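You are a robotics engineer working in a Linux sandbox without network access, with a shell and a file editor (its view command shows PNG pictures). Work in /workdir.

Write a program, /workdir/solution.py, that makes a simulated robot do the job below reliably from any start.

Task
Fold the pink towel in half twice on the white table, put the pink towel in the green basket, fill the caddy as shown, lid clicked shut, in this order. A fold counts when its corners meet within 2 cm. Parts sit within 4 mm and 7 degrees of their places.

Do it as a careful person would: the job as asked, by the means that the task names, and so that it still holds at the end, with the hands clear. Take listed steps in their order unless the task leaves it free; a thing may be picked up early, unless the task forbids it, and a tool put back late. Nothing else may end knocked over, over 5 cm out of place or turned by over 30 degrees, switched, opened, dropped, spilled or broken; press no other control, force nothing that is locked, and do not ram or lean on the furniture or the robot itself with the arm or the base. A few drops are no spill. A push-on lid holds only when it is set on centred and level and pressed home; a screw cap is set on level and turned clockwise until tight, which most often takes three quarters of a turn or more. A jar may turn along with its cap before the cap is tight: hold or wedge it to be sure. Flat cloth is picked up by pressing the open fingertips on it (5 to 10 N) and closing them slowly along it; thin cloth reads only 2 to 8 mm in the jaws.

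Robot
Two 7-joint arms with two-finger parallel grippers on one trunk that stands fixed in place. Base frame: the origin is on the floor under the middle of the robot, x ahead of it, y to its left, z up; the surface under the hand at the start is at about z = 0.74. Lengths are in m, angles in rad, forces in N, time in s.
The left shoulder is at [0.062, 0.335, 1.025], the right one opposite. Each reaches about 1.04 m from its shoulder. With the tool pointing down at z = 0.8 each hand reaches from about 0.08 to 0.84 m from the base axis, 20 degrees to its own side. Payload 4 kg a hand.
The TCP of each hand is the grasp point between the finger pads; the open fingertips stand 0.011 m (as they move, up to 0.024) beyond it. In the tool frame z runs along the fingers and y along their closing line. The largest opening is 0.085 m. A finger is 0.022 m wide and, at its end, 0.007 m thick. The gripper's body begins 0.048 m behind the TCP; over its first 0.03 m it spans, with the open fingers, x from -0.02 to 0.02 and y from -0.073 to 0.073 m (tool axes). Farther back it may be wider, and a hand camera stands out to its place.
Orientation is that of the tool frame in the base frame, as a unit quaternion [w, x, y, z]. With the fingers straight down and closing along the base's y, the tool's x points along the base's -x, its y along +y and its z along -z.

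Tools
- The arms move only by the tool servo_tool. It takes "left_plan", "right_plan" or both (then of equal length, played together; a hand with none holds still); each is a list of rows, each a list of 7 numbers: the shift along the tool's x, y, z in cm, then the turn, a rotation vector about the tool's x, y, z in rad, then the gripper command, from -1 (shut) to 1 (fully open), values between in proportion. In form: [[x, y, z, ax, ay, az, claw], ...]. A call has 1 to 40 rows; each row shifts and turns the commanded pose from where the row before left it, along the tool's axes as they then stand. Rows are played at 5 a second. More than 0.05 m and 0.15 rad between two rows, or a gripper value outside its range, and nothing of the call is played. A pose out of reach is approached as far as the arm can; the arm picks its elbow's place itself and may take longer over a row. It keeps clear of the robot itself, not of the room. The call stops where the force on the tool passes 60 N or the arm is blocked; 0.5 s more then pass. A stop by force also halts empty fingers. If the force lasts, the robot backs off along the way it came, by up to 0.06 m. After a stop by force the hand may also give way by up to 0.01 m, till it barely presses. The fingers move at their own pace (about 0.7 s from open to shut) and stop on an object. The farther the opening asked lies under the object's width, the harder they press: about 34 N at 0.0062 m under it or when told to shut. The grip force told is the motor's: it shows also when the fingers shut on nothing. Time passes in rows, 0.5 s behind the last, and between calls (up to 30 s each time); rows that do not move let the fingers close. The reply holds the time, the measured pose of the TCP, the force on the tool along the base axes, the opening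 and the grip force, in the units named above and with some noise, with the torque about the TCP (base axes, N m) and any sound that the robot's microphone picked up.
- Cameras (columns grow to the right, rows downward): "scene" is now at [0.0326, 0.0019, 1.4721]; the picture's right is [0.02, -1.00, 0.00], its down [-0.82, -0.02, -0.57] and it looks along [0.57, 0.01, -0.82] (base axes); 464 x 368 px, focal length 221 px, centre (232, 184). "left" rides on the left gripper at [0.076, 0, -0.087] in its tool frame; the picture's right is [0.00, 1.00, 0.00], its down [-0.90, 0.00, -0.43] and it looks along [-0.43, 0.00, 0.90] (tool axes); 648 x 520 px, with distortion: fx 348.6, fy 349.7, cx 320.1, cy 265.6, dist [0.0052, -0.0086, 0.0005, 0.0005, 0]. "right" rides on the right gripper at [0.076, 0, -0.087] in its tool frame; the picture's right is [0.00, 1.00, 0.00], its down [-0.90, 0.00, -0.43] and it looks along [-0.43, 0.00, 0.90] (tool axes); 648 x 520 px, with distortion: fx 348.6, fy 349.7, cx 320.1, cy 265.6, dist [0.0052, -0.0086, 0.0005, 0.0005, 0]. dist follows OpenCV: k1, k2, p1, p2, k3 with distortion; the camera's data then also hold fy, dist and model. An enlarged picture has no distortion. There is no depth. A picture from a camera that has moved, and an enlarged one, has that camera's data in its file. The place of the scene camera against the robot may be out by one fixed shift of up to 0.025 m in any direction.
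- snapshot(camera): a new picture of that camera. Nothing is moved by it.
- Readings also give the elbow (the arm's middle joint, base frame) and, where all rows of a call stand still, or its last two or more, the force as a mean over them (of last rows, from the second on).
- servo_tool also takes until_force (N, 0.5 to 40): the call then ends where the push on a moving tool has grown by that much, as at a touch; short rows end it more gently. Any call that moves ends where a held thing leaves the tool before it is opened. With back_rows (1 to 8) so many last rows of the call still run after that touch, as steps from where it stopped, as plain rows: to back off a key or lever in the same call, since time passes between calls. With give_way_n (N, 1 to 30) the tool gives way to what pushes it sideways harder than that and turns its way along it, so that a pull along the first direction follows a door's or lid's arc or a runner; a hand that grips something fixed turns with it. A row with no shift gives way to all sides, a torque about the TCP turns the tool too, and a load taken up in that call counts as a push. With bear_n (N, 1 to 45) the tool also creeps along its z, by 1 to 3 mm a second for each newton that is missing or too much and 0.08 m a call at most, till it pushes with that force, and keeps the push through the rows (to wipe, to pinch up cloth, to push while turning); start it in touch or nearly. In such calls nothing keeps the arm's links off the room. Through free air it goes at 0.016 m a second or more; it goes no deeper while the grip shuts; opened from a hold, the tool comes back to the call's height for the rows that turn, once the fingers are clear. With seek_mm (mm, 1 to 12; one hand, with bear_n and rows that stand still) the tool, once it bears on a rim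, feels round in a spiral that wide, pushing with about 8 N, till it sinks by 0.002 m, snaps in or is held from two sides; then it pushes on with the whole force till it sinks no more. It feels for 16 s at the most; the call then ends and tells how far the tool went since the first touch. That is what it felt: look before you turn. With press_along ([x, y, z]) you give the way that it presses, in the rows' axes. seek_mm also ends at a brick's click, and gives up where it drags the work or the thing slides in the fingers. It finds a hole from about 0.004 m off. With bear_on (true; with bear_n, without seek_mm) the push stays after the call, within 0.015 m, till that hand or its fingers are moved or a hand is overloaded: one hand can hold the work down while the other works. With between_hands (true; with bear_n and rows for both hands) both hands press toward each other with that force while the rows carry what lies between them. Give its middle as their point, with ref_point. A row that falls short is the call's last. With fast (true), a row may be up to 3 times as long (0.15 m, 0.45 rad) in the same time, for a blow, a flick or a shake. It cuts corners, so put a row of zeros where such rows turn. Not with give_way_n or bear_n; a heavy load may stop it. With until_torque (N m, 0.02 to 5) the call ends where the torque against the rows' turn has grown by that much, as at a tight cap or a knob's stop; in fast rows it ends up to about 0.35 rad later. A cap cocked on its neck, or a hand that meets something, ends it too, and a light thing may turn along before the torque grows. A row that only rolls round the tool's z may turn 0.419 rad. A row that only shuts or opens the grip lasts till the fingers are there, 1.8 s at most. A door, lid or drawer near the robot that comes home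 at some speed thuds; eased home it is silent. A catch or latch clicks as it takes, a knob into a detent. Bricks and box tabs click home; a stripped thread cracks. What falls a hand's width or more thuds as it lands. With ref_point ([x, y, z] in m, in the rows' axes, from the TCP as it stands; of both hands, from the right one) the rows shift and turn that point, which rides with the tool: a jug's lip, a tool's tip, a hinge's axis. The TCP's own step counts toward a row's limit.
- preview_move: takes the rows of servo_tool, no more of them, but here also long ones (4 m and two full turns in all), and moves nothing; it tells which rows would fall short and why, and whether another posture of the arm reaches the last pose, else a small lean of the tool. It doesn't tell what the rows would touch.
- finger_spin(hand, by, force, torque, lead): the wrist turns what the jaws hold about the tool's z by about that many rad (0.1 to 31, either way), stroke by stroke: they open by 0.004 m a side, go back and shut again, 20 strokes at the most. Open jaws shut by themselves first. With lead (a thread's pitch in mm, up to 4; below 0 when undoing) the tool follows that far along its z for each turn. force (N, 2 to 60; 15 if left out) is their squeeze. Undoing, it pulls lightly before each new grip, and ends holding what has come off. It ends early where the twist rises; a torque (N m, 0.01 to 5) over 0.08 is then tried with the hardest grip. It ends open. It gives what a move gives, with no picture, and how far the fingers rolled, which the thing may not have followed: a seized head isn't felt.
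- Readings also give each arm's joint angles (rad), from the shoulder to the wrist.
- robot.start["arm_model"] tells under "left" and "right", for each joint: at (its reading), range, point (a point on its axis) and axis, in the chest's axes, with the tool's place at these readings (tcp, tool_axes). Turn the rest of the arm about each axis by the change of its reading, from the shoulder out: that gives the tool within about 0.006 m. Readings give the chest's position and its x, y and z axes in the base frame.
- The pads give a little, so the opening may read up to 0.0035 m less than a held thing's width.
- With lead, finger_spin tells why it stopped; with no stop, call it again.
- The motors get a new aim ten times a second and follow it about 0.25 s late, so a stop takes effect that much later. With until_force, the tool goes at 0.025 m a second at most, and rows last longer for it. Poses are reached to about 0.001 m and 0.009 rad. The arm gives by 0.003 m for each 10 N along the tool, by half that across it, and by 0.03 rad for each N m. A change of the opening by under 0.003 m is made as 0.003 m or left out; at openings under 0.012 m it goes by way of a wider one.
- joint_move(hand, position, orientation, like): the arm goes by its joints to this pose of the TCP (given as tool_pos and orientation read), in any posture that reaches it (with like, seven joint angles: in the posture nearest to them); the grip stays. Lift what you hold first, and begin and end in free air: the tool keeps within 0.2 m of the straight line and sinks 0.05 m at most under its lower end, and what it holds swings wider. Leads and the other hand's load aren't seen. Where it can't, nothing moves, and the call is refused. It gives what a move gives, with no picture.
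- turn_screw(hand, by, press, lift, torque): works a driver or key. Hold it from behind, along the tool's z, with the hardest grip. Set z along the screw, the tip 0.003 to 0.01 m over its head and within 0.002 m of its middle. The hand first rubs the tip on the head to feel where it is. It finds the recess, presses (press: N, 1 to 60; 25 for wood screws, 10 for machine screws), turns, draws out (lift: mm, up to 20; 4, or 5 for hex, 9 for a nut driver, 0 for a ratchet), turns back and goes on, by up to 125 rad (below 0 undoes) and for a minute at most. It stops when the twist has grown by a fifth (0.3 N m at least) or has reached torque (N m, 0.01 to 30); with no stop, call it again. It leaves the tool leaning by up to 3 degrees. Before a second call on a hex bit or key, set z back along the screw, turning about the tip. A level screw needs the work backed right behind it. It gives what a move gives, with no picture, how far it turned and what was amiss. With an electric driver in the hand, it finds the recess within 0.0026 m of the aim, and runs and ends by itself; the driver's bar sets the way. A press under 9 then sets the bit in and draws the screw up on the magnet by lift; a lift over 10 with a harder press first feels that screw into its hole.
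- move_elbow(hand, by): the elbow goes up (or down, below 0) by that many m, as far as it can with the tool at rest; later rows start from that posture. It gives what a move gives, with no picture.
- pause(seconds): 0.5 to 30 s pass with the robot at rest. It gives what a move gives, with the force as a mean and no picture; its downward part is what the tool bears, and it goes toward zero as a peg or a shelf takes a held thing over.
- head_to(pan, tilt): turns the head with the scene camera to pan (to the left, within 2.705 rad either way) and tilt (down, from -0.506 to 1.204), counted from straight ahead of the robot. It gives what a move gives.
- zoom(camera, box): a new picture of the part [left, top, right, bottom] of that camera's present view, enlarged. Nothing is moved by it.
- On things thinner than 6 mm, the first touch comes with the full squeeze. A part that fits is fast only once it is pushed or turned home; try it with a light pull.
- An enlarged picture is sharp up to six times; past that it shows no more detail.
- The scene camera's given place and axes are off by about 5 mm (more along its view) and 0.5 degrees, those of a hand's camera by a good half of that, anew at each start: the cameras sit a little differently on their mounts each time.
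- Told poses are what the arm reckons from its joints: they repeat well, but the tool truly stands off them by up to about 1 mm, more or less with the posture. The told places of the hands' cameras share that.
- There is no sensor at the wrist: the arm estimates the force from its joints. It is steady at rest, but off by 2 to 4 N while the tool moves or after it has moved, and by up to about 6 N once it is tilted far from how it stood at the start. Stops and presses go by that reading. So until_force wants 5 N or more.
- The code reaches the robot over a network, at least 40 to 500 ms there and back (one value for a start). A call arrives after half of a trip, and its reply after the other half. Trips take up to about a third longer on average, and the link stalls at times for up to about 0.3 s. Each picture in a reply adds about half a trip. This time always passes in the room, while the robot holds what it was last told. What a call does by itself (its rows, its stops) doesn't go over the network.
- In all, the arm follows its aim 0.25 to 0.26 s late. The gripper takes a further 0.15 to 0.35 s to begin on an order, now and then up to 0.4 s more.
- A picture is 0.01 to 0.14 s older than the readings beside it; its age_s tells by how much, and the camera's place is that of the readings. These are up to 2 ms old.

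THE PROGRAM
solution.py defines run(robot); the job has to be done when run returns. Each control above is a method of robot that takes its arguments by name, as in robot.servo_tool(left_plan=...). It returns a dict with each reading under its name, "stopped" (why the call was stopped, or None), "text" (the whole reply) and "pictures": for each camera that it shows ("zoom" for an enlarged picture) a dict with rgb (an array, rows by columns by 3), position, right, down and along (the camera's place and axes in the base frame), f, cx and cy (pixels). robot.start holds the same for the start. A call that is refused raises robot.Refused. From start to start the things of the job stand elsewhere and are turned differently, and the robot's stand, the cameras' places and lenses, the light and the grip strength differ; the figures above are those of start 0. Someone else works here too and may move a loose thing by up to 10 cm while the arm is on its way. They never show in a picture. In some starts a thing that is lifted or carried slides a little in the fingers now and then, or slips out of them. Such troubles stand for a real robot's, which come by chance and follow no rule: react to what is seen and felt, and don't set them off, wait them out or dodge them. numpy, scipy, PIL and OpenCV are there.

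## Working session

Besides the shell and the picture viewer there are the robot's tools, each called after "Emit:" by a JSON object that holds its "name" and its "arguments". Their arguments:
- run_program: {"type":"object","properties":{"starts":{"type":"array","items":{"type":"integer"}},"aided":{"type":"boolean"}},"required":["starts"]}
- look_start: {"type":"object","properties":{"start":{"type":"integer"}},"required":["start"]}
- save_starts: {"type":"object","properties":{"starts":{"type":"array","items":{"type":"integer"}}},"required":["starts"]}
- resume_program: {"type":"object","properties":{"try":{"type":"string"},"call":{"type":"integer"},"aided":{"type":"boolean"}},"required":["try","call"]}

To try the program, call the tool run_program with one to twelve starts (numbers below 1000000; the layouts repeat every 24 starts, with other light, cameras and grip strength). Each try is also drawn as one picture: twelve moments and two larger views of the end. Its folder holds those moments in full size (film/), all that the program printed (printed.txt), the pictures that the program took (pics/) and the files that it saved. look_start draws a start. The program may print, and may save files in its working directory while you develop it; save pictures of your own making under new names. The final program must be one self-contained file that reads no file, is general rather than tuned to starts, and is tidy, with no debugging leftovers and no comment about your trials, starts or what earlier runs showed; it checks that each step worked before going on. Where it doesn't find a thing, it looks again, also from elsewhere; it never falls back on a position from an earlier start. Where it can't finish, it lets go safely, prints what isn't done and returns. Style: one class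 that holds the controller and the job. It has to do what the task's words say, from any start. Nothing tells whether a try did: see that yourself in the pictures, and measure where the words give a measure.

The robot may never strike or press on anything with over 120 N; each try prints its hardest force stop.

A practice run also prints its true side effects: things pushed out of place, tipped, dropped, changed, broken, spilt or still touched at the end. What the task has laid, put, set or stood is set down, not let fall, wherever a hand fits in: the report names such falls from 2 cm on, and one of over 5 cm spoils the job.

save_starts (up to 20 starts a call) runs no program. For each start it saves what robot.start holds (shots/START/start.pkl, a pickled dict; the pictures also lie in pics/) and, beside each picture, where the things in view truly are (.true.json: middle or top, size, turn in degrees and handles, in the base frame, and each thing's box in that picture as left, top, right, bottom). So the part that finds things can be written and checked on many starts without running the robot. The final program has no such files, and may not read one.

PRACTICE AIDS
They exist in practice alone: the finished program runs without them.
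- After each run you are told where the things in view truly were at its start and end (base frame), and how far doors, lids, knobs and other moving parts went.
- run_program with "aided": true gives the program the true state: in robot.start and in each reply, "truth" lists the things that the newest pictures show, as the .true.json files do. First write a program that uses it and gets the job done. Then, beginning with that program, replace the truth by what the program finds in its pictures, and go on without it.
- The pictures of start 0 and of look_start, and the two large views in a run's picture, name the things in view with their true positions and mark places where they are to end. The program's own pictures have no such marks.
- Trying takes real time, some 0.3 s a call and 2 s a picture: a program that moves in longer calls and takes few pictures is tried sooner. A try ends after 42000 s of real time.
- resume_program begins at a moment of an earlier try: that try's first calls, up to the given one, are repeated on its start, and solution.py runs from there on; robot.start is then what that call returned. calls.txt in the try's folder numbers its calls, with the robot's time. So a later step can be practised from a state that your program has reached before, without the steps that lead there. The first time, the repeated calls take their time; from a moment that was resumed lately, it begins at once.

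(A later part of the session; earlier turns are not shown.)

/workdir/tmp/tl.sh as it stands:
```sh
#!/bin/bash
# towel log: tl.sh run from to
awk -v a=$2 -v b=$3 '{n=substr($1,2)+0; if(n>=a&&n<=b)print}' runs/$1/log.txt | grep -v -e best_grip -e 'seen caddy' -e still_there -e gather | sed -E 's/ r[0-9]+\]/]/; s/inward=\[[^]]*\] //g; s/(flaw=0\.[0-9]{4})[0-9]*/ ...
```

View /workdir/tmp/m.png

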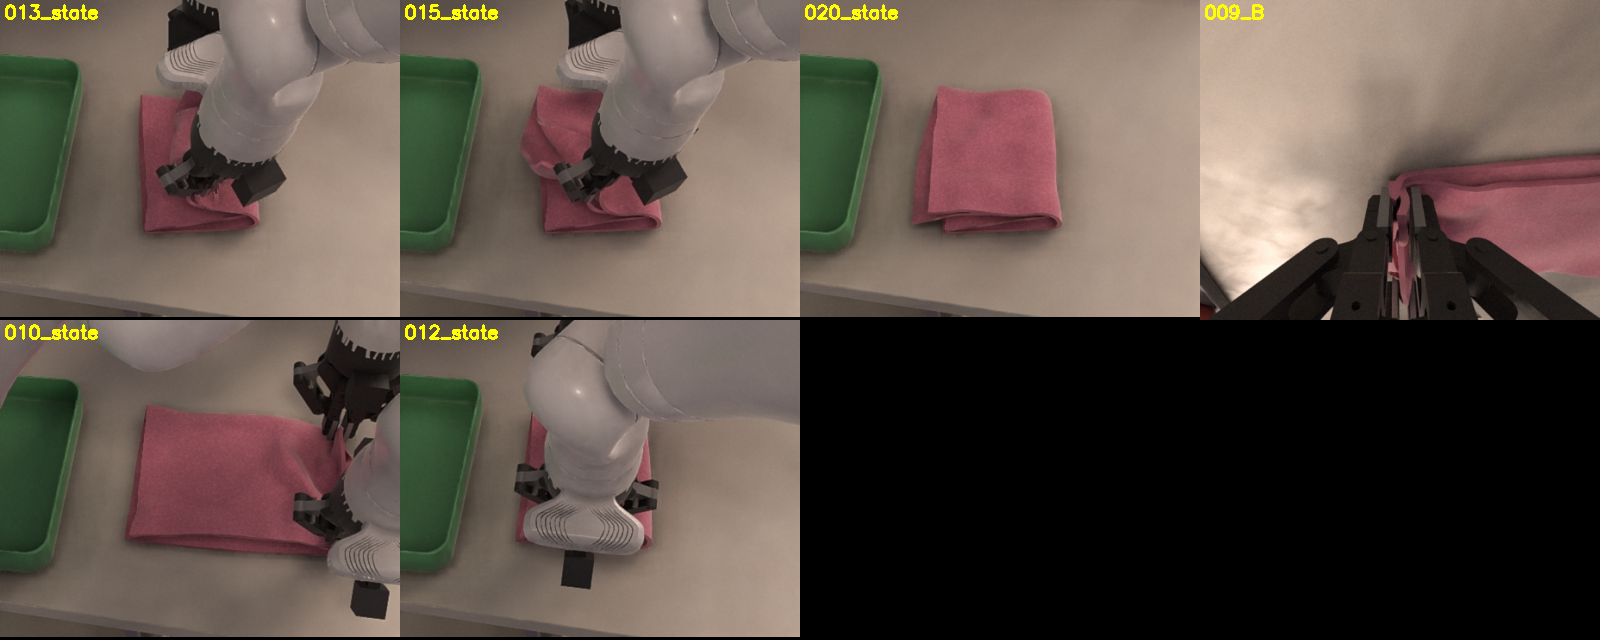

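```bash
cd /workdir
tmp/tl.sh 026_start0 70 130 170 | grep -v -e seen_anew -e let_go; tmp/tl.sh 026_start18 35 80 170 | grep -e TOWEL -e trail -e take_c -e carry -e '>' ; tmp/tl.sh 026_start23 35 85 170 | grep -e TOWEL -e trail -e take_c -e carry -e '>'
```

```text
[70 172s] > servo_tool stopped in row 10 (right hand): the force on the tool changed by as much as was asked; the commanded pose now 
[74 185s] spread_out
[76 192s] > move_elbow left hand out of reach, approached as far as the arm can: row 1
[76 192s] carry (0.0043) ([0.4878 0.2447 0.9297])
[77 192s] TOWEL [0.482 -0.062 0.748] [0.457 0.113 0.744] [0.488 0.281 0.95] [0.466 0.142 0.763] top 0.95
[77 192s] trail (<tip=[0.4822 -0.06] angle=1.625 flaw=0.0003> <tip=[0.4142 0.0036] angle=2.261 flaw=0.0003> <tip=[0.5633 0.0323] angle=2.299 flaw=0.0002>)
[83 208s] take_corners {right:<tip=[0.4782 -0.0616] angle=1.585 flaw=0.0001>} gaps (0.0043) ([0.4783 -0.0407 0.7413])
[85 215s] > move_elbow left hand out of reach, approached as far as the arm can: row 1
[85 215s] carry (0.0043 0.0043) ([0.6268 0.2151 0.791] [0.6274 -0.1555 0.7873])
[86 215s] TOWEL [0.628 -0.177 0.812] [0.475 -0.022 0.745] [0.627 0.254 0.804] [0.471 0.091 0.745] top 0.812
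[86 215s] upper_corner (right <tip=[0.4682 0.0983] angle=1.652 flaw=0.0002>)
[92 230s] TOWEL [0.677 -0.169 0.755] [0.476 -0.02 0.745] [0.627 0.254 0.804] [0.471 0.092 0.746] top 0.804
[95 240s] take_corners {right:<tip=[0.4709 0.0941] angle=1.636 flaw=0.0002>} gaps (0.0041) ([0.4908 0.0927 0.7411])
[95 240s] hang_and_lay 0.2103
[96 248s] carry (0.0048 0.0041) ([0.6512 0.0957 0.8369] [0.6518 -0.1083 0.8352])
[97 248s] TOWEL [0.411 -0.109 0.743] [0.435 0.149 0.745] [0.62 0.112 0.839] [0.645 -0.116 0.86] top 0.86
[97 248s] near_corners {left:<tip=[0.4314 0.1585] angle=1.581 flaw=0.0003> right:<tip=[0.4076 -0.1044] angle=1.609 flaw=0.0002>}
[98 249s] carry (0.0048 0.0041) ([0.6676 0.098 0.7912] [0.6679 -0.1082 0.7899])
[100 252s] first_fold
[102 254s] TOWEL [0.409 -0.108 0.744] [0.435 0.148 0.745] [0.642 0.105 0.749] [0.683 -0.14 0.767] top 0.767
[102 254s] near_corners {left:<tip=[0.4317 0.1588] angle=1.57 flaw=0.0003> right:<tip=[0.4063 -0.1033] angle=1.615 flaw=0.0002>}
[109 268s] > servo_tool stopped in row 9 (left hand): the force on the tool changed by as much as was asked; the commanded pose now li
[110 281s] > servo_tool stopped in row 5 (left hand): the held thing left the tool; the commanded pose is now the measured one
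[114 287s] TOWEL [0.41 -0.107 0.746] [0.439 0.13 0.766] [0.641 0.105 0.749] [0.681 -0.14 0.768] top 0.769
[118 298s] > servo_tool stopped in row 15 (left hand): the force on the tool passed its limit at 60 N (the readings are from after the
[118 298s] take_corners {left:<tip=[0.4384 0.1371] angle=1.487 flaw=0.0003> right:<tip=[0.4062 -0.1033] angle=1.304 flaw=0.0002>} gaps (0.0048 0.006) ([0.4559 0.1108 0.74
[118 298s] hang_and_lay 0.1932
[119 306s] carry (0.0048 0.006) ([0.6526 0.0926 0.8358] [0.6529 -0.1029 0.8355])
[120 306s] TOWEL [0.639 -0.116 0.84] [0.656 0.088 0.881] [0.508 0.099 0.743] [0.464 -0.152 0.743] top 0.881
[120 306s] near_corners {left:<tip=[0.493 0.1056] angle=1.784 flaw=0.0002> right:<tip=[0.4646 -0.1598] angle=1.532 flaw=0.0002>}
[121 308s] carry (0.0048 0.0055) ([0.5682 0.0608 0.8161] [0.5474 -0.1313 0.815])
[122 308s] TOWEL [0.533 -0.143 0.82] [0.571 0.056 0.861] [0.486 0.108 0.743] [0.457 -0.149 0.743] top 0.861
[122 308s] near_corners {left:<tip=[0.4869 0.1066] angle=1.557 flaw=0.0002> right:<tip=[0.4573 -0.1574] angle=1.55 flaw=0.0002>}
[123 310s] carry (0.0048 0.0055) ([0.4936 0.0696 0.7559] [0.471 -0.1233 0.7546])
[125 314s] second_fold
[129 322s] TOWEL [0.456 -0.139 0.753] [0.457 0.033 0.769] [0.479 0.108 0.743] [0.452 -0.15 0.743] top 0.775
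[129 322s] !! folded_shape RuntimeError('the fold is not even')
[129 322s] !! second_fold RuntimeError('the fold is not even')
[129 322s] hang_anew
[37 79s] TOWEL [0.577 0.303 0.743] [0.478 0.378 0.746] [0.502 0.167 0.743] [0.661 0.222 0.787] top 0.811
[40 85s] seen_anew left [0.4846 0.3812] -> <tip=[0.477 0.3928] angle=1.725 flaw=0.0013>
[42 89s] > move_elbow left hand out of reach, approached as far as the arm can: row 1
[44 100s] take_corners {left:<tip=[0.477 0.3928] angle=1.725 flaw=0.0013>} gaps (0.0048) ([0.4884 0.3761 0.7462])
[45 104s] carry (0.0024) ([0.4973 0.5261 1.184])
[49 111s] TOWEL [0.514 0.476 0.961] [0.513 0.536 1.141] [0.483 0.555 0.993] [0.513 0.449 0.866] top 1.215
[53 118s] TOWEL [0.514 0.476 0.961] [0.513 0.537 1.141] [0.486 0.555 0.993] [0.512 0.449 0.866] top 1.215
[56 123s] TOWEL [0.514 0.476 0.961] [0.513 0.537 1.141] [0.486 0.555 0.994] [0.513 0.449 0.866] top 1.215
[56 123s] close_in caddy 0 -> 3.142 [0.6229 0.2639 0.7535]
[62 138s] > servo_tool stopped in row 10 (right hand): the force on the tool changed by as much as was asked; the commanded pose now 
[67 153s] carry (0.0024) ([0.5339 0.5557 0.9303])
[68 153s] TOWEL [0.535 0.422 0.743] [0.554 0.566 0.887] [0.508 0.505 0.782] [0.552 0.314 0.745] top 0.961
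[68 153s] trail (<tip=[0.5533 0.3241] angle=1.69 flaw=0.0001>)
[69 157s] carry (0.0024) ([0.4933 0.5266 1.19])
[70 162s] carry (0.0024) ([0.5339 0.5544 0.9303])
[71 162s] TOWEL [0.502 0.437 0.743] [0.555 0.565 0.887] [0.502 0.507 0.778] [0.55 0.313 0.745] top 0.961
[71 162s] trail (<tip=[0.5511 0.3235] angle=1.701 flaw=0.0002> <tip=[0.4653 0.3967] angle=2.245 flaw=0.0004>)
[72 166s] carry (0.0024) ([0.4953 0.5263 1.19])
[76 174s] carry (0.0024) ([0.4945 0.5267 1.191])
[77 179s] carry (0.0024) ([0.5335 0.5576 0.9298])
[78 179s] TOWEL [0.506 0.434 0.743] [0.554 0.569 0.886] [0.497 0.507 0.776] [0.551 0.314 0.745] top 0.961
[78 179s] trail (<tip=[0.5518 0.324] angle=1.695 flaw=0.0002> <tip=[0.4655 0.3968] angle=2.184 flaw=0.0004>)
[79 183s] carry (0.0024) ([0.4926 0.5259 1.189])
[80 188s] carry (0.0024) ([0.5358 0.5552 0.9302])
[39 80s] TOWEL [0.458 0.153 0.743] [0.354 0.229 0.746] [0.383 0.005 0.745] [0.547 0.114 0.799] top 0.813
[42 85s] seen_anew left [0.358 0.2369] -> <tip=[0.3541 0.2417] angle=1.748 flaw=0.0016>
[45 104s] take_corners {left:<tip=[0.3541 0.2417] angle=1.748 flaw=0.0016>} gaps (0.0068) ([0.3659 0.2235 0.7459])
[46 108s] carry (0.0028) ([0.3735 0.4087 1.184])
[50 115s] TOWEL [0.376 0.361 0.964] [0.397 0.427 1.157] [0.395 0.427 0.981] [0.362 0.328 0.861] top 1.218
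[54 121s] TOWEL [0.378 0.362 0.964] [0.397 0.427 1.157] [0.394 0.428 0.981] [0.364 0.328 0.861] top 1.218
[57 125s] close_in caddy 0 -> 3.142 [0.5007 0.1453 0.748]
[63 142s] > servo_tool stopped in row 11 (right hand): the force on the tool changed by as much as was asked; the commanded pose now 
[68 159s] carry (0.0028) ([0.4094 0.4399 0.9299])
[69 159s] TOWEL [0.399 0.31 0.743] [0.425 0.459 0.897] [0.433 0.343 0.753] [0.402 0.194 0.746] top 0.964
[69 159s] trail (<tip=[0.4049 0.2003] angle=1.675 flaw=0.0001> <tip=[0.3246 0.2909] angle=2.239 flaw=0.0003>)
[70 163s] carry (0.0028) ([0.3695 0.4093 1.191])
[71 168s] carry (0.0028) ([0.4111 0.4401 0.9293])
[72 168s] TOWEL [0.394 0.307 0.743] [0.427 0.459 0.897] [0.418 0.362 0.788] [0.4 0.195 0.746] top 0.964
[72 168s] trail (<tip=[0.4024 0.2019] angle=1.695 flaw=0.0001>)
[73 172s] carry (0.0028) ([0.3697 0.4085 1.191])
[77 179s] carry (0.0028) ([0.3701 0.4107 1.19])
[78 184s] carry (0.0028) ([0.4105 0.4398 0.9299])
[79 184s] TOWEL [0.388 0.309 0.743] [0.425 0.459 0.897] [0.409 0.368 0.787] [0.398 0.195 0.746] top 0.964
[79 184s] trail (<tip=[0.4004 0.2015] angle=1.682 flaw=0.0002> <tip=[0.3227 0.2891] angle=2.287 flaw=0.0003>)
[80 188s] carry (0.0028) ([0.3696 0.4104 1.191])
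[81 193s] carry (0.0028) ([0.4104 0.4397 0.9297])
[82 193s] TOWEL [0.39 0.308 0.743] [0.425 0.458 0.896] [0.412 0.362 0.788] [0.398 0.194 0.746] top 0.963
[82 193s] trail (<tip=[0.4001 0.2012] angle=1.693 flaw=0.0001>)
[83 197s] carry (0.0028) ([0.3699 0.4086 1.19])
```

```bash
cd /workdir && tmp/tl.sh 026_start18 84 118 150 | grep -v -e let_go | awk '!/carry \(/ || ++n<=4' | head -24; tmp/tl.sh 026_start23 86 170 150 | grep -v -e let_go -e 'carry (' -e move_elbow | head -36; ls runs/026_start23/my | grep png | tail -14 | tr '\n' ' '
```

```text
[86 199s] carry (0.0024) ([0.4948 0.5267 1.191])
[87 204s] carry (0.0024) ([0.5333 0.4776 0.7996])
[88 204s] TOWEL [0.52 0.266 0.745] [0.549 0.474 0.755] [0.513 0.346 0.743] [0.528 0.154 0.746] top 0.83
[88 204s] trail (<tip=[0.527 0.1594] angle=1.658 flaw=0.0001> <tip=[0.4455 0.2427] angle=2.275 flaw=0.0005> <tip=[0.6396 0.321] angle=2.256 flaw=0.000
[90 208s] lift_towel [0.5249 0.1623]
[93 216s] TOWEL [0.52 0.266 0.744] [0.548 0.463 0.743] [0.513 0.346 0.743] [0.528 0.154 0.746] top 0.804
[96 226s] seen_anew left [0.527 0.1593] -> <tip=[0.5288 0.1518] angle=1.583 flaw=0.0001>
[99 238s] take_corners {left:<tip=[0.5288 0.1518] angle=1.583 flaw=0.0001>} gaps (0.0052) ([0.5298 0.1708 0.7435])
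[100 242s] > servo_tool stopped in row 20 (left hand): the held thing left the tool; the commanded pose is now the measured one
[100 242s] !! carry RuntimeError('the towel slipped')
[100 242s] hands_free
[103 248s] TOWEL [0.472 0.349 0.744] [0.601 0.417 0.743] [0.543 0.356 0.744] [0.467 0.285 0.772] top 0.803
[106 259s] seen_anew left [0.5911 0.3034] -> <tip=[0.5896 0.3032] angle=1.987 flaw=0.0012>
[109 272s] take_corners {left:<tip=[0.5896 0.3032] angle=1.987 flaw=0.0012>} gaps (0.006) ([0.5783 0.3176 0.746])
[111 282s] > move_elbow left hand out of reach, approached as far as the arm can: row 1
[111 282s] carry (0.0032) ([0.4939 0.5269 1.184])
[111 282s] spread_out
[113 288s] > move_elbow left hand out of reach, approached as far as the arm can: row 1
[113 288s] carry (0.0032) ([0.5346 0.5563 0.9302])
[114 288s] TOWEL [0.54 0.585 0.826] [0.508 0.598 0.824] [0.537 0.401 0.743] [0.553 0.3 0.743] top 0.936
[114 288s] trail (<tip=[0.5543 0.3011] angle=1.602 flaw=0.0002> <tip=[0.4311 0.3559] angle=2.061 flaw=0.0002>)
[117 297s] TOWEL [0.542 0.583 0.825] [0.503 0.598 0.826] [0.555 0.398 0.743] [0.54 0.308 0.743] top 0.936
[117 297s] trail (<tip=[0.5403 0.3096] angle=1.641 flaw=0.0004> <tip=[0.4315 0.3766] angle=1.952 flaw=0.0004>)
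[118 302s] !! spread_out RuntimeError("the towel's opposite corner does not lie free")
[89 210s] TOWEL [0.393 0.157 0.743] [0.44 0.367 0.785] [0.392 0.245 0.743] [0.392 0.031 0.745] top 0.833
[89 210s] trail (<tip=[0.3942 0.0322] angle=1.655 flaw=0.0003> <tip=[0.3072 0.2921] angle=2.12 flaw=0.0003> <tip=[0.4697 0.4129] angle=1.106 flaw=0.00
[91 214s] lift_towel [0.393 0.0345]
[94 220s] TOWEL [0.393 0.157 0.743] [0.449 0.351 0.78] [0.392 0.245 0.743] [0.393 0.031 0.745] top 0.813
[97 231s] seen_anew left [0.3945 0.0325] -> <tip=[0.3922 0.0281] angle=1.6 flaw=0.0002>
[100 244s] take_corners {left:<tip=[0.3922 0.0281] angle=1.6 flaw=0.0002>} gaps (0.0048) ([0.3946 0.047 0.7432])
[101 253s] spread_out
[103 258s] TOWEL [0.436 0.286 0.746] [0.321 0.127 0.75] [0.378 0.331 0.755] [0.404 0.457 0.923] top 0.933
[103 258s] trail (<tip=[0.3171 0.1285] angle=1.375 flaw=0.0016>)
[106 264s] seen_anew right [0.3171 0.1285] -> <tip=[0.3189 0.1245] angle=1.297 flaw=0.0013>
[109 282s] take_corners {right:<tip=[0.3189 0.1245] angle=1.297 flaw=0.0013>} gaps (0.0044) ([0.3222 0.145 0.7418])
[111 288s] TOWEL [0.388 0.177 0.743] [0.55 0.026 0.811] [0.391 0.294 0.745] [0.545 0.443 0.782] top 0.811
[111 288s] upper_corner (left <tip=[0.3865 0.1799] angle=1.673 flaw=0.0001>)
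[117 304s] TOWEL [0.387 0.176 0.743] [0.551 0.026 0.812] [0.391 0.292 0.743] [0.59 0.431 0.759] top 0.812
[117 304s] seen_anew left [0.3865 0.1799] -> <tip=[0.3867 0.1757] angle=1.679 flaw=0.0003>
[120 313s] take_corners {left:<tip=[0.3867 0.1757] angle=1.679 flaw=0.0003>} gaps (0.004) ([0.4079 0.1789 0.742])
[120 313s] hang_and_lay 0.224
[122 320s] TOWEL [0.561 0.311 0.855] [0.565 0.074 0.861] [0.347 0.085 0.743] [0.368 0.341 0.743] top 0.862
[122 320s] near_corners {left:<tip=[0.3654 0.3485] angle=1.572 flaw=0.0003> right:<tip=[0.3435 0.0853] angle=1.637 flaw=0.0002>}
[125 325s] first_fold
[127 326s] TOWEL [0.574 0.323 0.753] [0.593 0.07 0.753] [0.348 0.084 0.743] [0.368 0.341 0.743] top 0.763
[127 326s] near_corners {left:<tip=[0.3653 0.3481] angle=1.58 flaw=0.0003> right:<tip=[0.3448 0.0843] angle=1.639 flaw=0.0002>}
[131 334s] seen_anew left [0.3653 0.3481] -> <tip=[0.369 0.3414] angle=1.597 flaw=0.0002>
[132 334s] seen_anew right [0.3448 0.0843] -> <tip=[0.348 0.0847] angle=1.557 flaw=0.0002>
[134 339s] > servo_tool stopped in row 8 (left hand): the force on the tool changed by as much as was asked; the commanded pose now li
[136 353s] > servo_tool stopped in row 5 (left hand): the held thing left the tool; the commanded pose is now the measured one
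[142 360s] TOWEL [0.574 0.321 0.75] [0.584 0.068 0.754] [0.346 0.084 0.743] [0.363 0.329 0.746] top 0.761
[142 360s] seen_anew left [0.369 0.3414] -> <tip=[0.368 0.3315] angle=1.704 flaw=0.0010>
[143 360s] seen_anew right [0.348 0.0847] -> <tip=[0.3453 0.084] angle=1.51 flaw=0.0004>
[147 373s] > servo_tool stopped in row 2 (left hand): the held thing left the tool; the commanded pose is now the measured one
[153 380s] TOWEL [0.573 0.321 0.75] [0.584 0.068 0.754] [0.345 0.087 0.743] [0.368 0.324 0.769] top 0.769
[153 380s] seen_anew left [0.368 0.3315] -> <tip=[0.3606 0.3347] angle=1.339 flaw=0.0006>
[154 380s] seen_anew right [0.3453 0.084] -> <tip=[0.3444 0.0865] angle=1.495 flaw=0.0003>
[157 390s] > servo_tool stopped in row 11 (left hand): the held thing left the tool; the commanded pose is now the measured one
[157 390s] take_corners {left:<tip=[0.3606 0.3347] angle=1.339 flaw=0.0006> right:<tip=[0.3444 0.0865] angle=1.495 flaw=0.0003>} gaps (0.0192 0.0172) 
[157 390s] hang_and_lay 0.2005
103_trail.png 106_seen_anew.png 111_upper_corner.png 117_seen_anew.png 122_near_corners.png 127_near_corners.png 131_seen_anew.png 132_seen_anew.png 142_seen_anew.png 143_seen_anew.png 153_seen_anew.png 154_seen_anew.png 159_near_corners.png 161_near_corners.png 
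```

```bash
cd /workdir; ls; ls runs | tail -30; wc -l src/*.py dev/*.py; cat dev/build.sh
```

```text
__pycache__
dev
pics
runs
shots
solution.py
src
start0
tmp
016_start36
016_start43
016_start45
016_start5
017_start13
018_start9
019_start9
020_start9
021_start9
022_start9
023_start9
024_start0
024_start13
024_start18
024_start19
024_start20
024_start23
024_start5
024_start9
025_start0
026_start0
026_start1
026_start13
026_start18
026_start20
026_start23
026_start5
026_start9
027_start9
028_start9
    74 src/a_head.py
    38 src/b1_view.py
   112 src/b2_things.py
   299 src/b3_see.py
    69 src/b4_cloth.py
   168 src/c_motion.py
    88 src/d_look.py
   304 src/e_towel.py
   306 src/f_parts.py
    31 src/g_whole.py
     2 src/z_run.py
    49 dev/cl.py
    28 dev/cl2.py
    85 dev/dbg.py
    32 dev/e1.py
    30 dev/e2.py
    33 dev/e3.py
    63 dev/e4.py
    31 dev/e5.py
    83 dev/e6.py
    27 dev/e7.py
    12 dev/e8.py
    25 dev/e9.py
    76 dev/f1.py
    32 dev/f2.py
    24 dev/g1.py
    39 dev/g2.py
    19 dev/h1.py
    19 dev/h2.py
    39 dev/h3.py
    52 dev/lib.py
  2289 total
#!/bin/bash
cd /workdir; if [ $# -gt 0 ]; then (cat src/[a-y]*_*.py dev/dbg.py; echo "TAG='$(date +%s)'"; cat "$@") > solution.py; else cat src/*.py > solution.py; fi; python3 -m py_compile solution.py
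```

```bash
cd /workdir; cat src/e_towel.py
```

```text
    # ------------------------------------------------------------------ the towel

    def in_lane(self, ahead, aside=0.0):
        return np.array([self.lane.front + ahead, self.lane.middle[1] + aside])

    def see_towel(self, z=CLOTH_Z):
        """The towel's outline and corners in a new picture of the scene camera; it looks further afield if need be."""
        for half in (0.26, 0.5):
            self.view = self.overview(self.lane.middle, half)
            outline, corners = towel_in(self.view, self.lane.middle, half + 0.06, z)
            if outline is not None and area(outline) > 0.008:
                return outline, corners
        raise RuntimeError("the towel is not to be seen")

    def cloth_pose(self, hand, tips, inward, lean=0.15):
        """A waypoint of a hand that holds a corner, from which the cloth runs towards the heading inward."""
        return self.reaching(hand, tips, inward + self.facing[hand], lean * way(inward))

    def edge_poses(self, middle, z, span, inward=0.0, splay=math.pi / 4):
        """Waypoints of both hands with an edge between them, from which the cloth runs towards the heading inward."""
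        return {hand: self.cloth_pose(hand, at(middle + SIDE[hand] * span / 2 * across(way(inward)), z),
                                      inward - SIDE[hand] * max(splay, 0.4 * self.facing[hand])) for hand in HANDS}

    def holds(self, hand):
        return self.opening[hand] == 0 and self.gap(hand) > HELD_GAP

    def carry(self, waypoints, step=0.035):
        """Leads the hands that hold the towel through waypoints, each given by hand, and checks their hold."""
        stop = self.follow({hand: [waypoint[hand] for waypoint in waypoints] for hand in waypoints[0]}, step)
        if not all(self.holds(hand) for hand in waypoints[0]):
            raise RuntimeError("the towel slipped")
        if stop and "left the tool" not in stop:
            raise RuntimeError(f"the towel could not be carried: {stop}")
        if stop:
            self.carry(waypoints[-1:], step)

    def let_go(self, *hands):
        self.follow({hand: [(self.pose(hand)[0] + 0.002 * UP, None, max(0.04, self.gap(hand) + 0.03))]
                     for hand in hands}, rest=2)
        self.follow({hand: [(self.pose(hand)[0] + 0.06 * UP, None, None)] for hand in hands}, step=0.025)

    def astride(self, hand, corner, grab, height):
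        """A waypoint with the open fingers on both sides of a corner, and where their tips are to meet the table."""
        lean = grab.leans[hand] * corner.inward
        yaw = heading(corner.inward) + self.facing[hand]
        axes = self.reaching(hand, at(corner.tip + grab.bite * corner.inward, TABLE_Z), yaw, lean, grab.width,
                             corner.inward)[1]
        tilt = axes[:2, 2] @ corner.inward
        tips = at(corner.tip + (grab.bite + 0.03 * max(tilt, 0)) * corner.inward, grab.depth + 0.011 * abs(tilt))
        if height:
            return self.reaching(hand, tips + height * UP, *yaw_and_lean(axes), grab.width)
        return tips - fingertip(grab.width) * axes[:, 2], axes, grab.width

    def seen_anew(self, hand, corner, z):
        """The corner as the hand's own camera shows it."""
        def unlike(other):
            return np.linalg.norm(other.tip - corner.tip) + 0.05 * np.linalg.norm(other.inward - corner.inward)

        found = towel_in(self.picture(hand), corner.tip, 0.17, z)[1]
        if not found or min(map(unlike, found)) > 0.13:
            raise RuntimeError("the towel's corner is gone")
        return min(found, key=unlike)

    def gather(self, hands, width):
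        """Shuts the fingers slowly along the table; two hands draw together by what they gather of their edge."""
        starts = {hand: self.pose(hand) for hand in hands}
        openings = [*np.arange(width - 0.005, 0.011, -0.005), 0.0, 0.0, 0.0]
        paths = {hand: [] for hand in hands}
        for hand, (place, axes) in starts.items():
            closer = 0.008 * unit((starts[OTHER[hand]][0] - place) * [1, 1, 0]) if len(hands) == 2 else np.zeros(3)
            for lagging, opening in zip([width, width] + openings, openings):
                back = (fingertip(lagging) - fingertip(width)) * axes[:, 2] + 1e-4 * len(paths[hand]) * axes[:, 0]
                paths[hand].append((place - back + closer * (1 - opening / width), None, opening))
        self.follow(paths, rest=2)

    def take_corners(self, corners, grab, look=True):
        """Takes a corner of the towel in each of the given hands; gives the corners as the hands saw them."""
        for hand, corner in corners.items():
            place, axes, _ = self.astride(hand, corner, grab, 0.09)
            apart = 0.06 * unit(corner.tip - corners[OTHER[hand]].tip) if len(corners) == 2 else np.zeros(2)
            self.swing(hand, place + at(apart, 0), axes)
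        for _ in range(3):
            for _ in range(3):
                self.follow({hand: [self.astride(hand, corner, grab, 0.09)] for hand, corner in corners.items()})
                before = corners
                corners = {hand: self.seen_anew(hand, corner, grab.level) if look else corner
                           for hand, corner in before.items()}
                if all(np.linalg.norm(corners[hand].tip - before[hand].tip) < 0.03 for hand in corners):
                    break
            self.follow({hand: [self.astride(hand, corner, grab, 0.035)] for hand, corner in corners.items()})
            self.follow({hand: [self.astride(hand, corner, grab, 0)] for hand, corner in corners.items()},
                        step=0.005, until_force=14)
            self.gather(list(corners), grab.width)
            if all(HELD_GAP < self.gap(hand) < 0.03 for hand in corners):
                self.bite.update({hand: grab.bite for hand in corners})
                return corners
            self.let_go(*corners)
            grab = SimpleNamespace(**{**vars(grab), "bite": grab.bite + 0.004, "width": min(grab.width + 0.008, 0.084)})
        raise RuntimeError("the towel's corner could not be gripped")

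    def lift_towel(self, hint=None):
        """Hangs the towel from the left hand, by its flattest corner near the robot or near a hinted place."""
        def doubt(corner):
            distance = corner.tip[0] if hint is None else 2 * np.linalg.norm(corner.tip - hint)
            return corner.flaw / 0.0008 + abs(corner.angle - math.pi / 2) / 0.3 + distance / 0.06

        for attempt in range(4):
            self.park(*HANDS)
            outline, corners = self.see_towel()
            try:
                if attempt == 3 or not corners:
                    return self.lift_anywhere(outline)
                corner, grab = min(corners, key=doubt), SimpleNamespace(**vars(GRABS["first"]))
                roll = self.roll("left", at(corner.tip, 0.8), tool_axes(heading(corner.inward)))
                self.facing["left"] = math.pi * (abs(roll) > 2.55)
                while grab.bite < 0.05 and (corner.tip + grab.bite * corner.inward)[1] < self.lane.right + 0.02:
                    grab.bite += 0.005
                seen = self.take_corners({"left": corner}, grab)["left"]
                if np.linalg.norm(seen.tip - corner.tip) < 0.04:
                    self.scene_shift += seen.tip - corner.tip
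                return self.hang_aside(outline.mean(0))
            except RuntimeError as setback:
                print("Trying again:", setback)
                self.hands_free()
        raise RuntimeError("the towel could not be lifted")

    def lift_anywhere(self, outline):
        """Hangs the towel from the left hand by its top layer, so that all folds drop out."""
        spot = SimpleNamespace(tip=outline.mean(0), inward=way(-math.pi / 2))
        self.facing["left"] = 0.0
        self.take_corners({"left": spot}, GRABS["top"], look=False)
        self.hang_aside(spot.tip)

    def hang_aside(self, middle):
        """Lifts the towel over its middle, and then out of the right hand's way."""
        tips, inward = self.tips("left"), yaw_and_lean(self.pose("left")[1])[0] - self.facing["left"]
        self.carry([{"left": self.cloth_pose("left", place, angle, 0.0)} for place, angle in (
            (at(tips[:2] + 0.3 * (middle - tips[:2]), max(tips[2], 0.87)), inward), (at(middle, 1.08), inward),
            (at(self.in_lane(0.08, 0.05), 1.19), -math.pi / 2), (at(self.in_lane(0.08, 0.22), 1.19), -math.pi / 2))],
            0.045)

    def trail(self, *path):
        """Drags the hanging towel to the left over the table; gives its outline and its corners from right to left."""
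        self.park("right")
        self.carry([{"left": self.cloth_pose("left", at(self.in_lane(0.12, aside), z), -math.pi / 2, 0.0)}
                    for aside, z in ((-0.11, 1.18), *path)], 0.04)
        outline, corners = self.see_towel()
        return outline, sorted(corners, key=lambda corner: corner.tip[1])

    def opposite_corner(self):
        """Lays out the corner opposite the one by which the towel hangs."""
        for _ in range(2):
            corners = self.trail((-0.11, 1.145), (0.0, 1.1), (0.25, 0.93))[1]
            lengths = [np.linalg.norm(at(corner.tip, CLOTH_Z) - self.tips("left")) + self.bite["left"]
                       for corner in corners if corner.angle < 2.0 and corner.tip[1] < self.lane.middle[1] + 0.1]
            if lengths and lengths[0] > max([0.36] + [length + 0.03 for length in lengths[1:]]):
                return corners[0]
            self.hang_aside(self.in_lane(0.12, 0.1))
        raise RuntimeError("the towel's opposite corner does not lie free")

    def hang_anew(self, same_corner):
        """After a setback, hangs the towel from the left hand again: by what that holds, or by another corner."""
        self.let_go("right")
        self.park("right")
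        if self.holds("left"):
            self.hang_aside(self.in_lane(0.12))
            if same_corner:
                return
        else:
            self.let_go("left")
            self.park("left")
            self.lift_anywhere(self.see_towel()[0])
        outline = self.trail((-0.13, 1.11), (0.17, 0.8))[0]
        self.let_go("left")
        self.lift_towel(outline[np.argmin(outline[:, 1])])

    def spread_out(self):
        """From the towel hanging by one corner, by way of a triangle, to the towel lying open."""
        self.facing["right"] = 0.0
        self.take_corners({"right": self.opposite_corner()}, GRABS["single"])
        span = np.linalg.norm(TOWEL) - sum(self.bite.values()) - 0.004
        self.carry([self.edge_poses(self.in_lane(ahead, span / 2 - 0.15), z, share * span, splay=math.pi / 2)
                    for ahead, z, share in ((0.11, 0.88, 0.82), (0.08, 0.99, 0.9), (-0.01, 0.975, 1), (0.01, 0.94, 1),
                                            (0.24, 0.8, 1), (0.26, 0.79, 1))])
        hand, corner = self.upper_corner()
        self.let_go(hand)
        self.facing[hand] = 0.0
        self.take_corners({hand: corner}, GRABS["single"])
        span = TOWEL[1] - 0.72 * sum(self.bite.values()) - 0.008
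        self.hang_and_lay(span)
        self.near_corners()
        self.carry([self.edge_poses(self.in_lane(0.3), 0.79, span)])
        self.let_go(*HANDS)

    def upper_corner(self):
        """The free corner of the triangle's upper flap, and the hand at the end of its long edge."""
        found = []
        for corner, hand in itertools.product(self.see_towel()[1], HANDS):
            edge = self.tips(hand)[:2] - corner.tip
            lengths = [np.linalg.norm(self.tips(end)[:2] - corner.tip) + self.bite[end] for end in (hand, OTHER[hand])]
            if np.abs(lengths - TOWEL + 0.015).sum() < 0.07:
                found.append((crease(self.view, corner.tip + 0.35 * edge, corner.tip + 0.65 * edge), hand, corner))
        if not found:
            raise RuntimeError("the towel did not open into a triangle")
        return max(found, key=lambda candidate: candidate[0])[1:]

    def hang_and_lay(self, span):
        """Lifts the towel by the short edge between the hands and lays it down, away from the robot."""
        left, right = (self.tips(hand)[:2] for hand in HANDS)
        middle, inward = (left + right) / 2, heading(left - right) - math.pi / 2
        start = min(np.linalg.norm(left - right), span)
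        self.carry([self.edge_poses(middle + 0.02 * way(inward), 0.83, start, inward),
                    self.edge_poses((middle + self.in_lane(0.15)) / 2, 0.96, start, inward / 2)]
                   + [self.edge_poses(self.in_lane(ahead), z, span)
                      for ahead, z in ((0.12, 1.11), (-0.03, 1.11), (-0.02, 1.07), (0.285, 0.835))])

    def near_corners(self):
        """The two corners of the short edge that lies towards the robot, by hand."""
        corners = self.see_towel()[1]
        found = {}
        for hand in HANDS:
            square = [corner for corner in corners if abs(corner.angle - math.pi / 2) < 0.35
                      and corner.inward @ way(-SIDE[hand] * math.pi / 4) > 0.8]
            found[hand] = min(square, key=lambda corner: corner.tip[0], default=None)
        if None in found.values() or abs(np.linalg.norm(found["left"].tip - found["right"].tip) - TOWEL[1]) > 0.02:
            raise RuntimeError("the towel's near edge does not lie flat")
        return found

    def first_fold(self):
        """Lifts the open towel by its near corners, lays it down again and folds these onto the other two."""
        self.rise(*HANDS)
        corners = self.near_corners()
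        self.facing = {hand: 0.0 for hand in HANDS}
        seen = self.take_corners(corners, GRABS["single"])
        error = np.mean([seen[hand].tip - corners[hand].tip for hand in HANDS], 0)
        if np.linalg.norm(error) < 0.03:
            self.scene_shift += error
        span = np.linalg.norm(self.tips("left") - self.tips("right"))
        self.hang_and_lay(span)
        for path in (((0.16, 0.85), (0.08, 0.816)), ((FOLD_INSET + 0.015, 0.77), (FOLD_INSET, 0.755))):
            left, right = (corner.tip for corner in self.near_corners().values())
            inward = heading(left - right) - math.pi / 2
            self.carry([self.edge_poses((left + right) / 2 + ahead * way(inward), z, span, inward)
                        for ahead, z in path], 0.025)
        self.let_go(*HANDS)

    def folded_shape(self, size, z):
        """The middle, size and yaw of the folded towel, which must be a rectangle of about that size."""
        self.park(*HANDS)
        outline, corners = self.see_towel(z)
        box = bounding_box(outline)
        if np.abs(box[1] - size).max() > 0.025 or area(outline) < 0.85 * box[1].prod():
            raise RuntimeError("the fold is not even")
        return box, corners

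    def box_corner(self, box, ahead, aside):
        middle, size, yaw = box
        swing = turn([0, 0, yaw])[:2, :2]
        return SimpleNamespace(tip=middle + swing @ (size / 2 * [ahead, aside]), inward=-swing @ unit([ahead, aside]))

    def second_fold(self):
        """Turns the right half of the once folded towel over onto its left half."""
        box, _ = self.folded_shape(TOWEL * [0.5, 1], CLOTH_Z + 0.004)
        self.facing = {"left": math.pi, "right": 0.0}
        self.take_corners({"left": self.box_corner(box, 1, -1), "right": self.box_corner(box, -1, -1)}, GRABS["double"])
        starts = {hand: (self.tips(hand), *yaw_and_lean(self.pose(hand)[1])) for hand in HANDS}
        over, end = across(way(box[2])), box[1][1] - SPRING_LENGTH
        self.carry([{hand: self.reaching(hand, tips + at(along * over, up), yaw, lean)
                     for hand, (tips, yaw, lean) in starts.items()}
                    for along, up in ((0.012, 0.04), (0.05, 0.075), (0.1, 0.08), (end - 0.04, 0.055),
                                      (end - 0.015, 0.036), (end, 0.032))], 0.02)
        self.follow({hand: [(self.pose(hand)[0] + 0.002 * UP, None, 0.045)] for hand in HANDS}, rest=2)
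        self.follow({hand: [self.reaching(hand, self.tips(hand) + at(along * over, up), *starts[hand][1:], 0.045)
                            for along, up in ((0.02, 0.015), (0.03, 0.07))] for hand in HANDS}, step=0.015)

    def fold_towel(self):
        self.lift_towel()
        self.move_caddy()
        for attempt in range(7):
            try:
                if attempt:
                    self.hang_anew(same_corner=attempt % 2 == 1)
                self.spread_out()
                self.first_fold()
                self.second_fold()
                return self.folded_shape(TOWEL / 2 + [0, 0.01], CLOTH_Z + 0.01)[0]
            except RuntimeError as setback:
                print("Starting again with the towel:", setback)
        raise RuntimeError("the towel is not folded")

    def put_in_basket(self, box):
        """Carries the folded towel by its four corners and lays it into the basket."""
        self.find_basket(self.basket[0])
        middle, _, yaw = self.basket
        self.facing["left"] = 0.0
        corner = self.take_corners({"left": self.box_corner(box, -1, 1)}, GRABS["stack"])["left"]
        tips, inward = self.tips("left")[:2], yaw - math.pi / 4
        end = placed(standing(middle, 0, yaw), [-0.065, 0.05, 0])[:2]
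        self.carry([{"left": self.cloth_pose("left", at(place, z), angle, 0.3)} for place, z, angle in (
            (tips + 0.02 * corner.inward, 0.8, heading(corner.inward)), (tips + 0.07 * corner.inward, 0.98, inward),
            (end + 0.17 * way(inward), 0.98, inward), (end + 0.16 * way(inward), 0.93, inward),
            (end + 0.03 * way(inward), 0.8, inward), (end, 0.757, inward))], 0.028)
        self.let_go("left")
```

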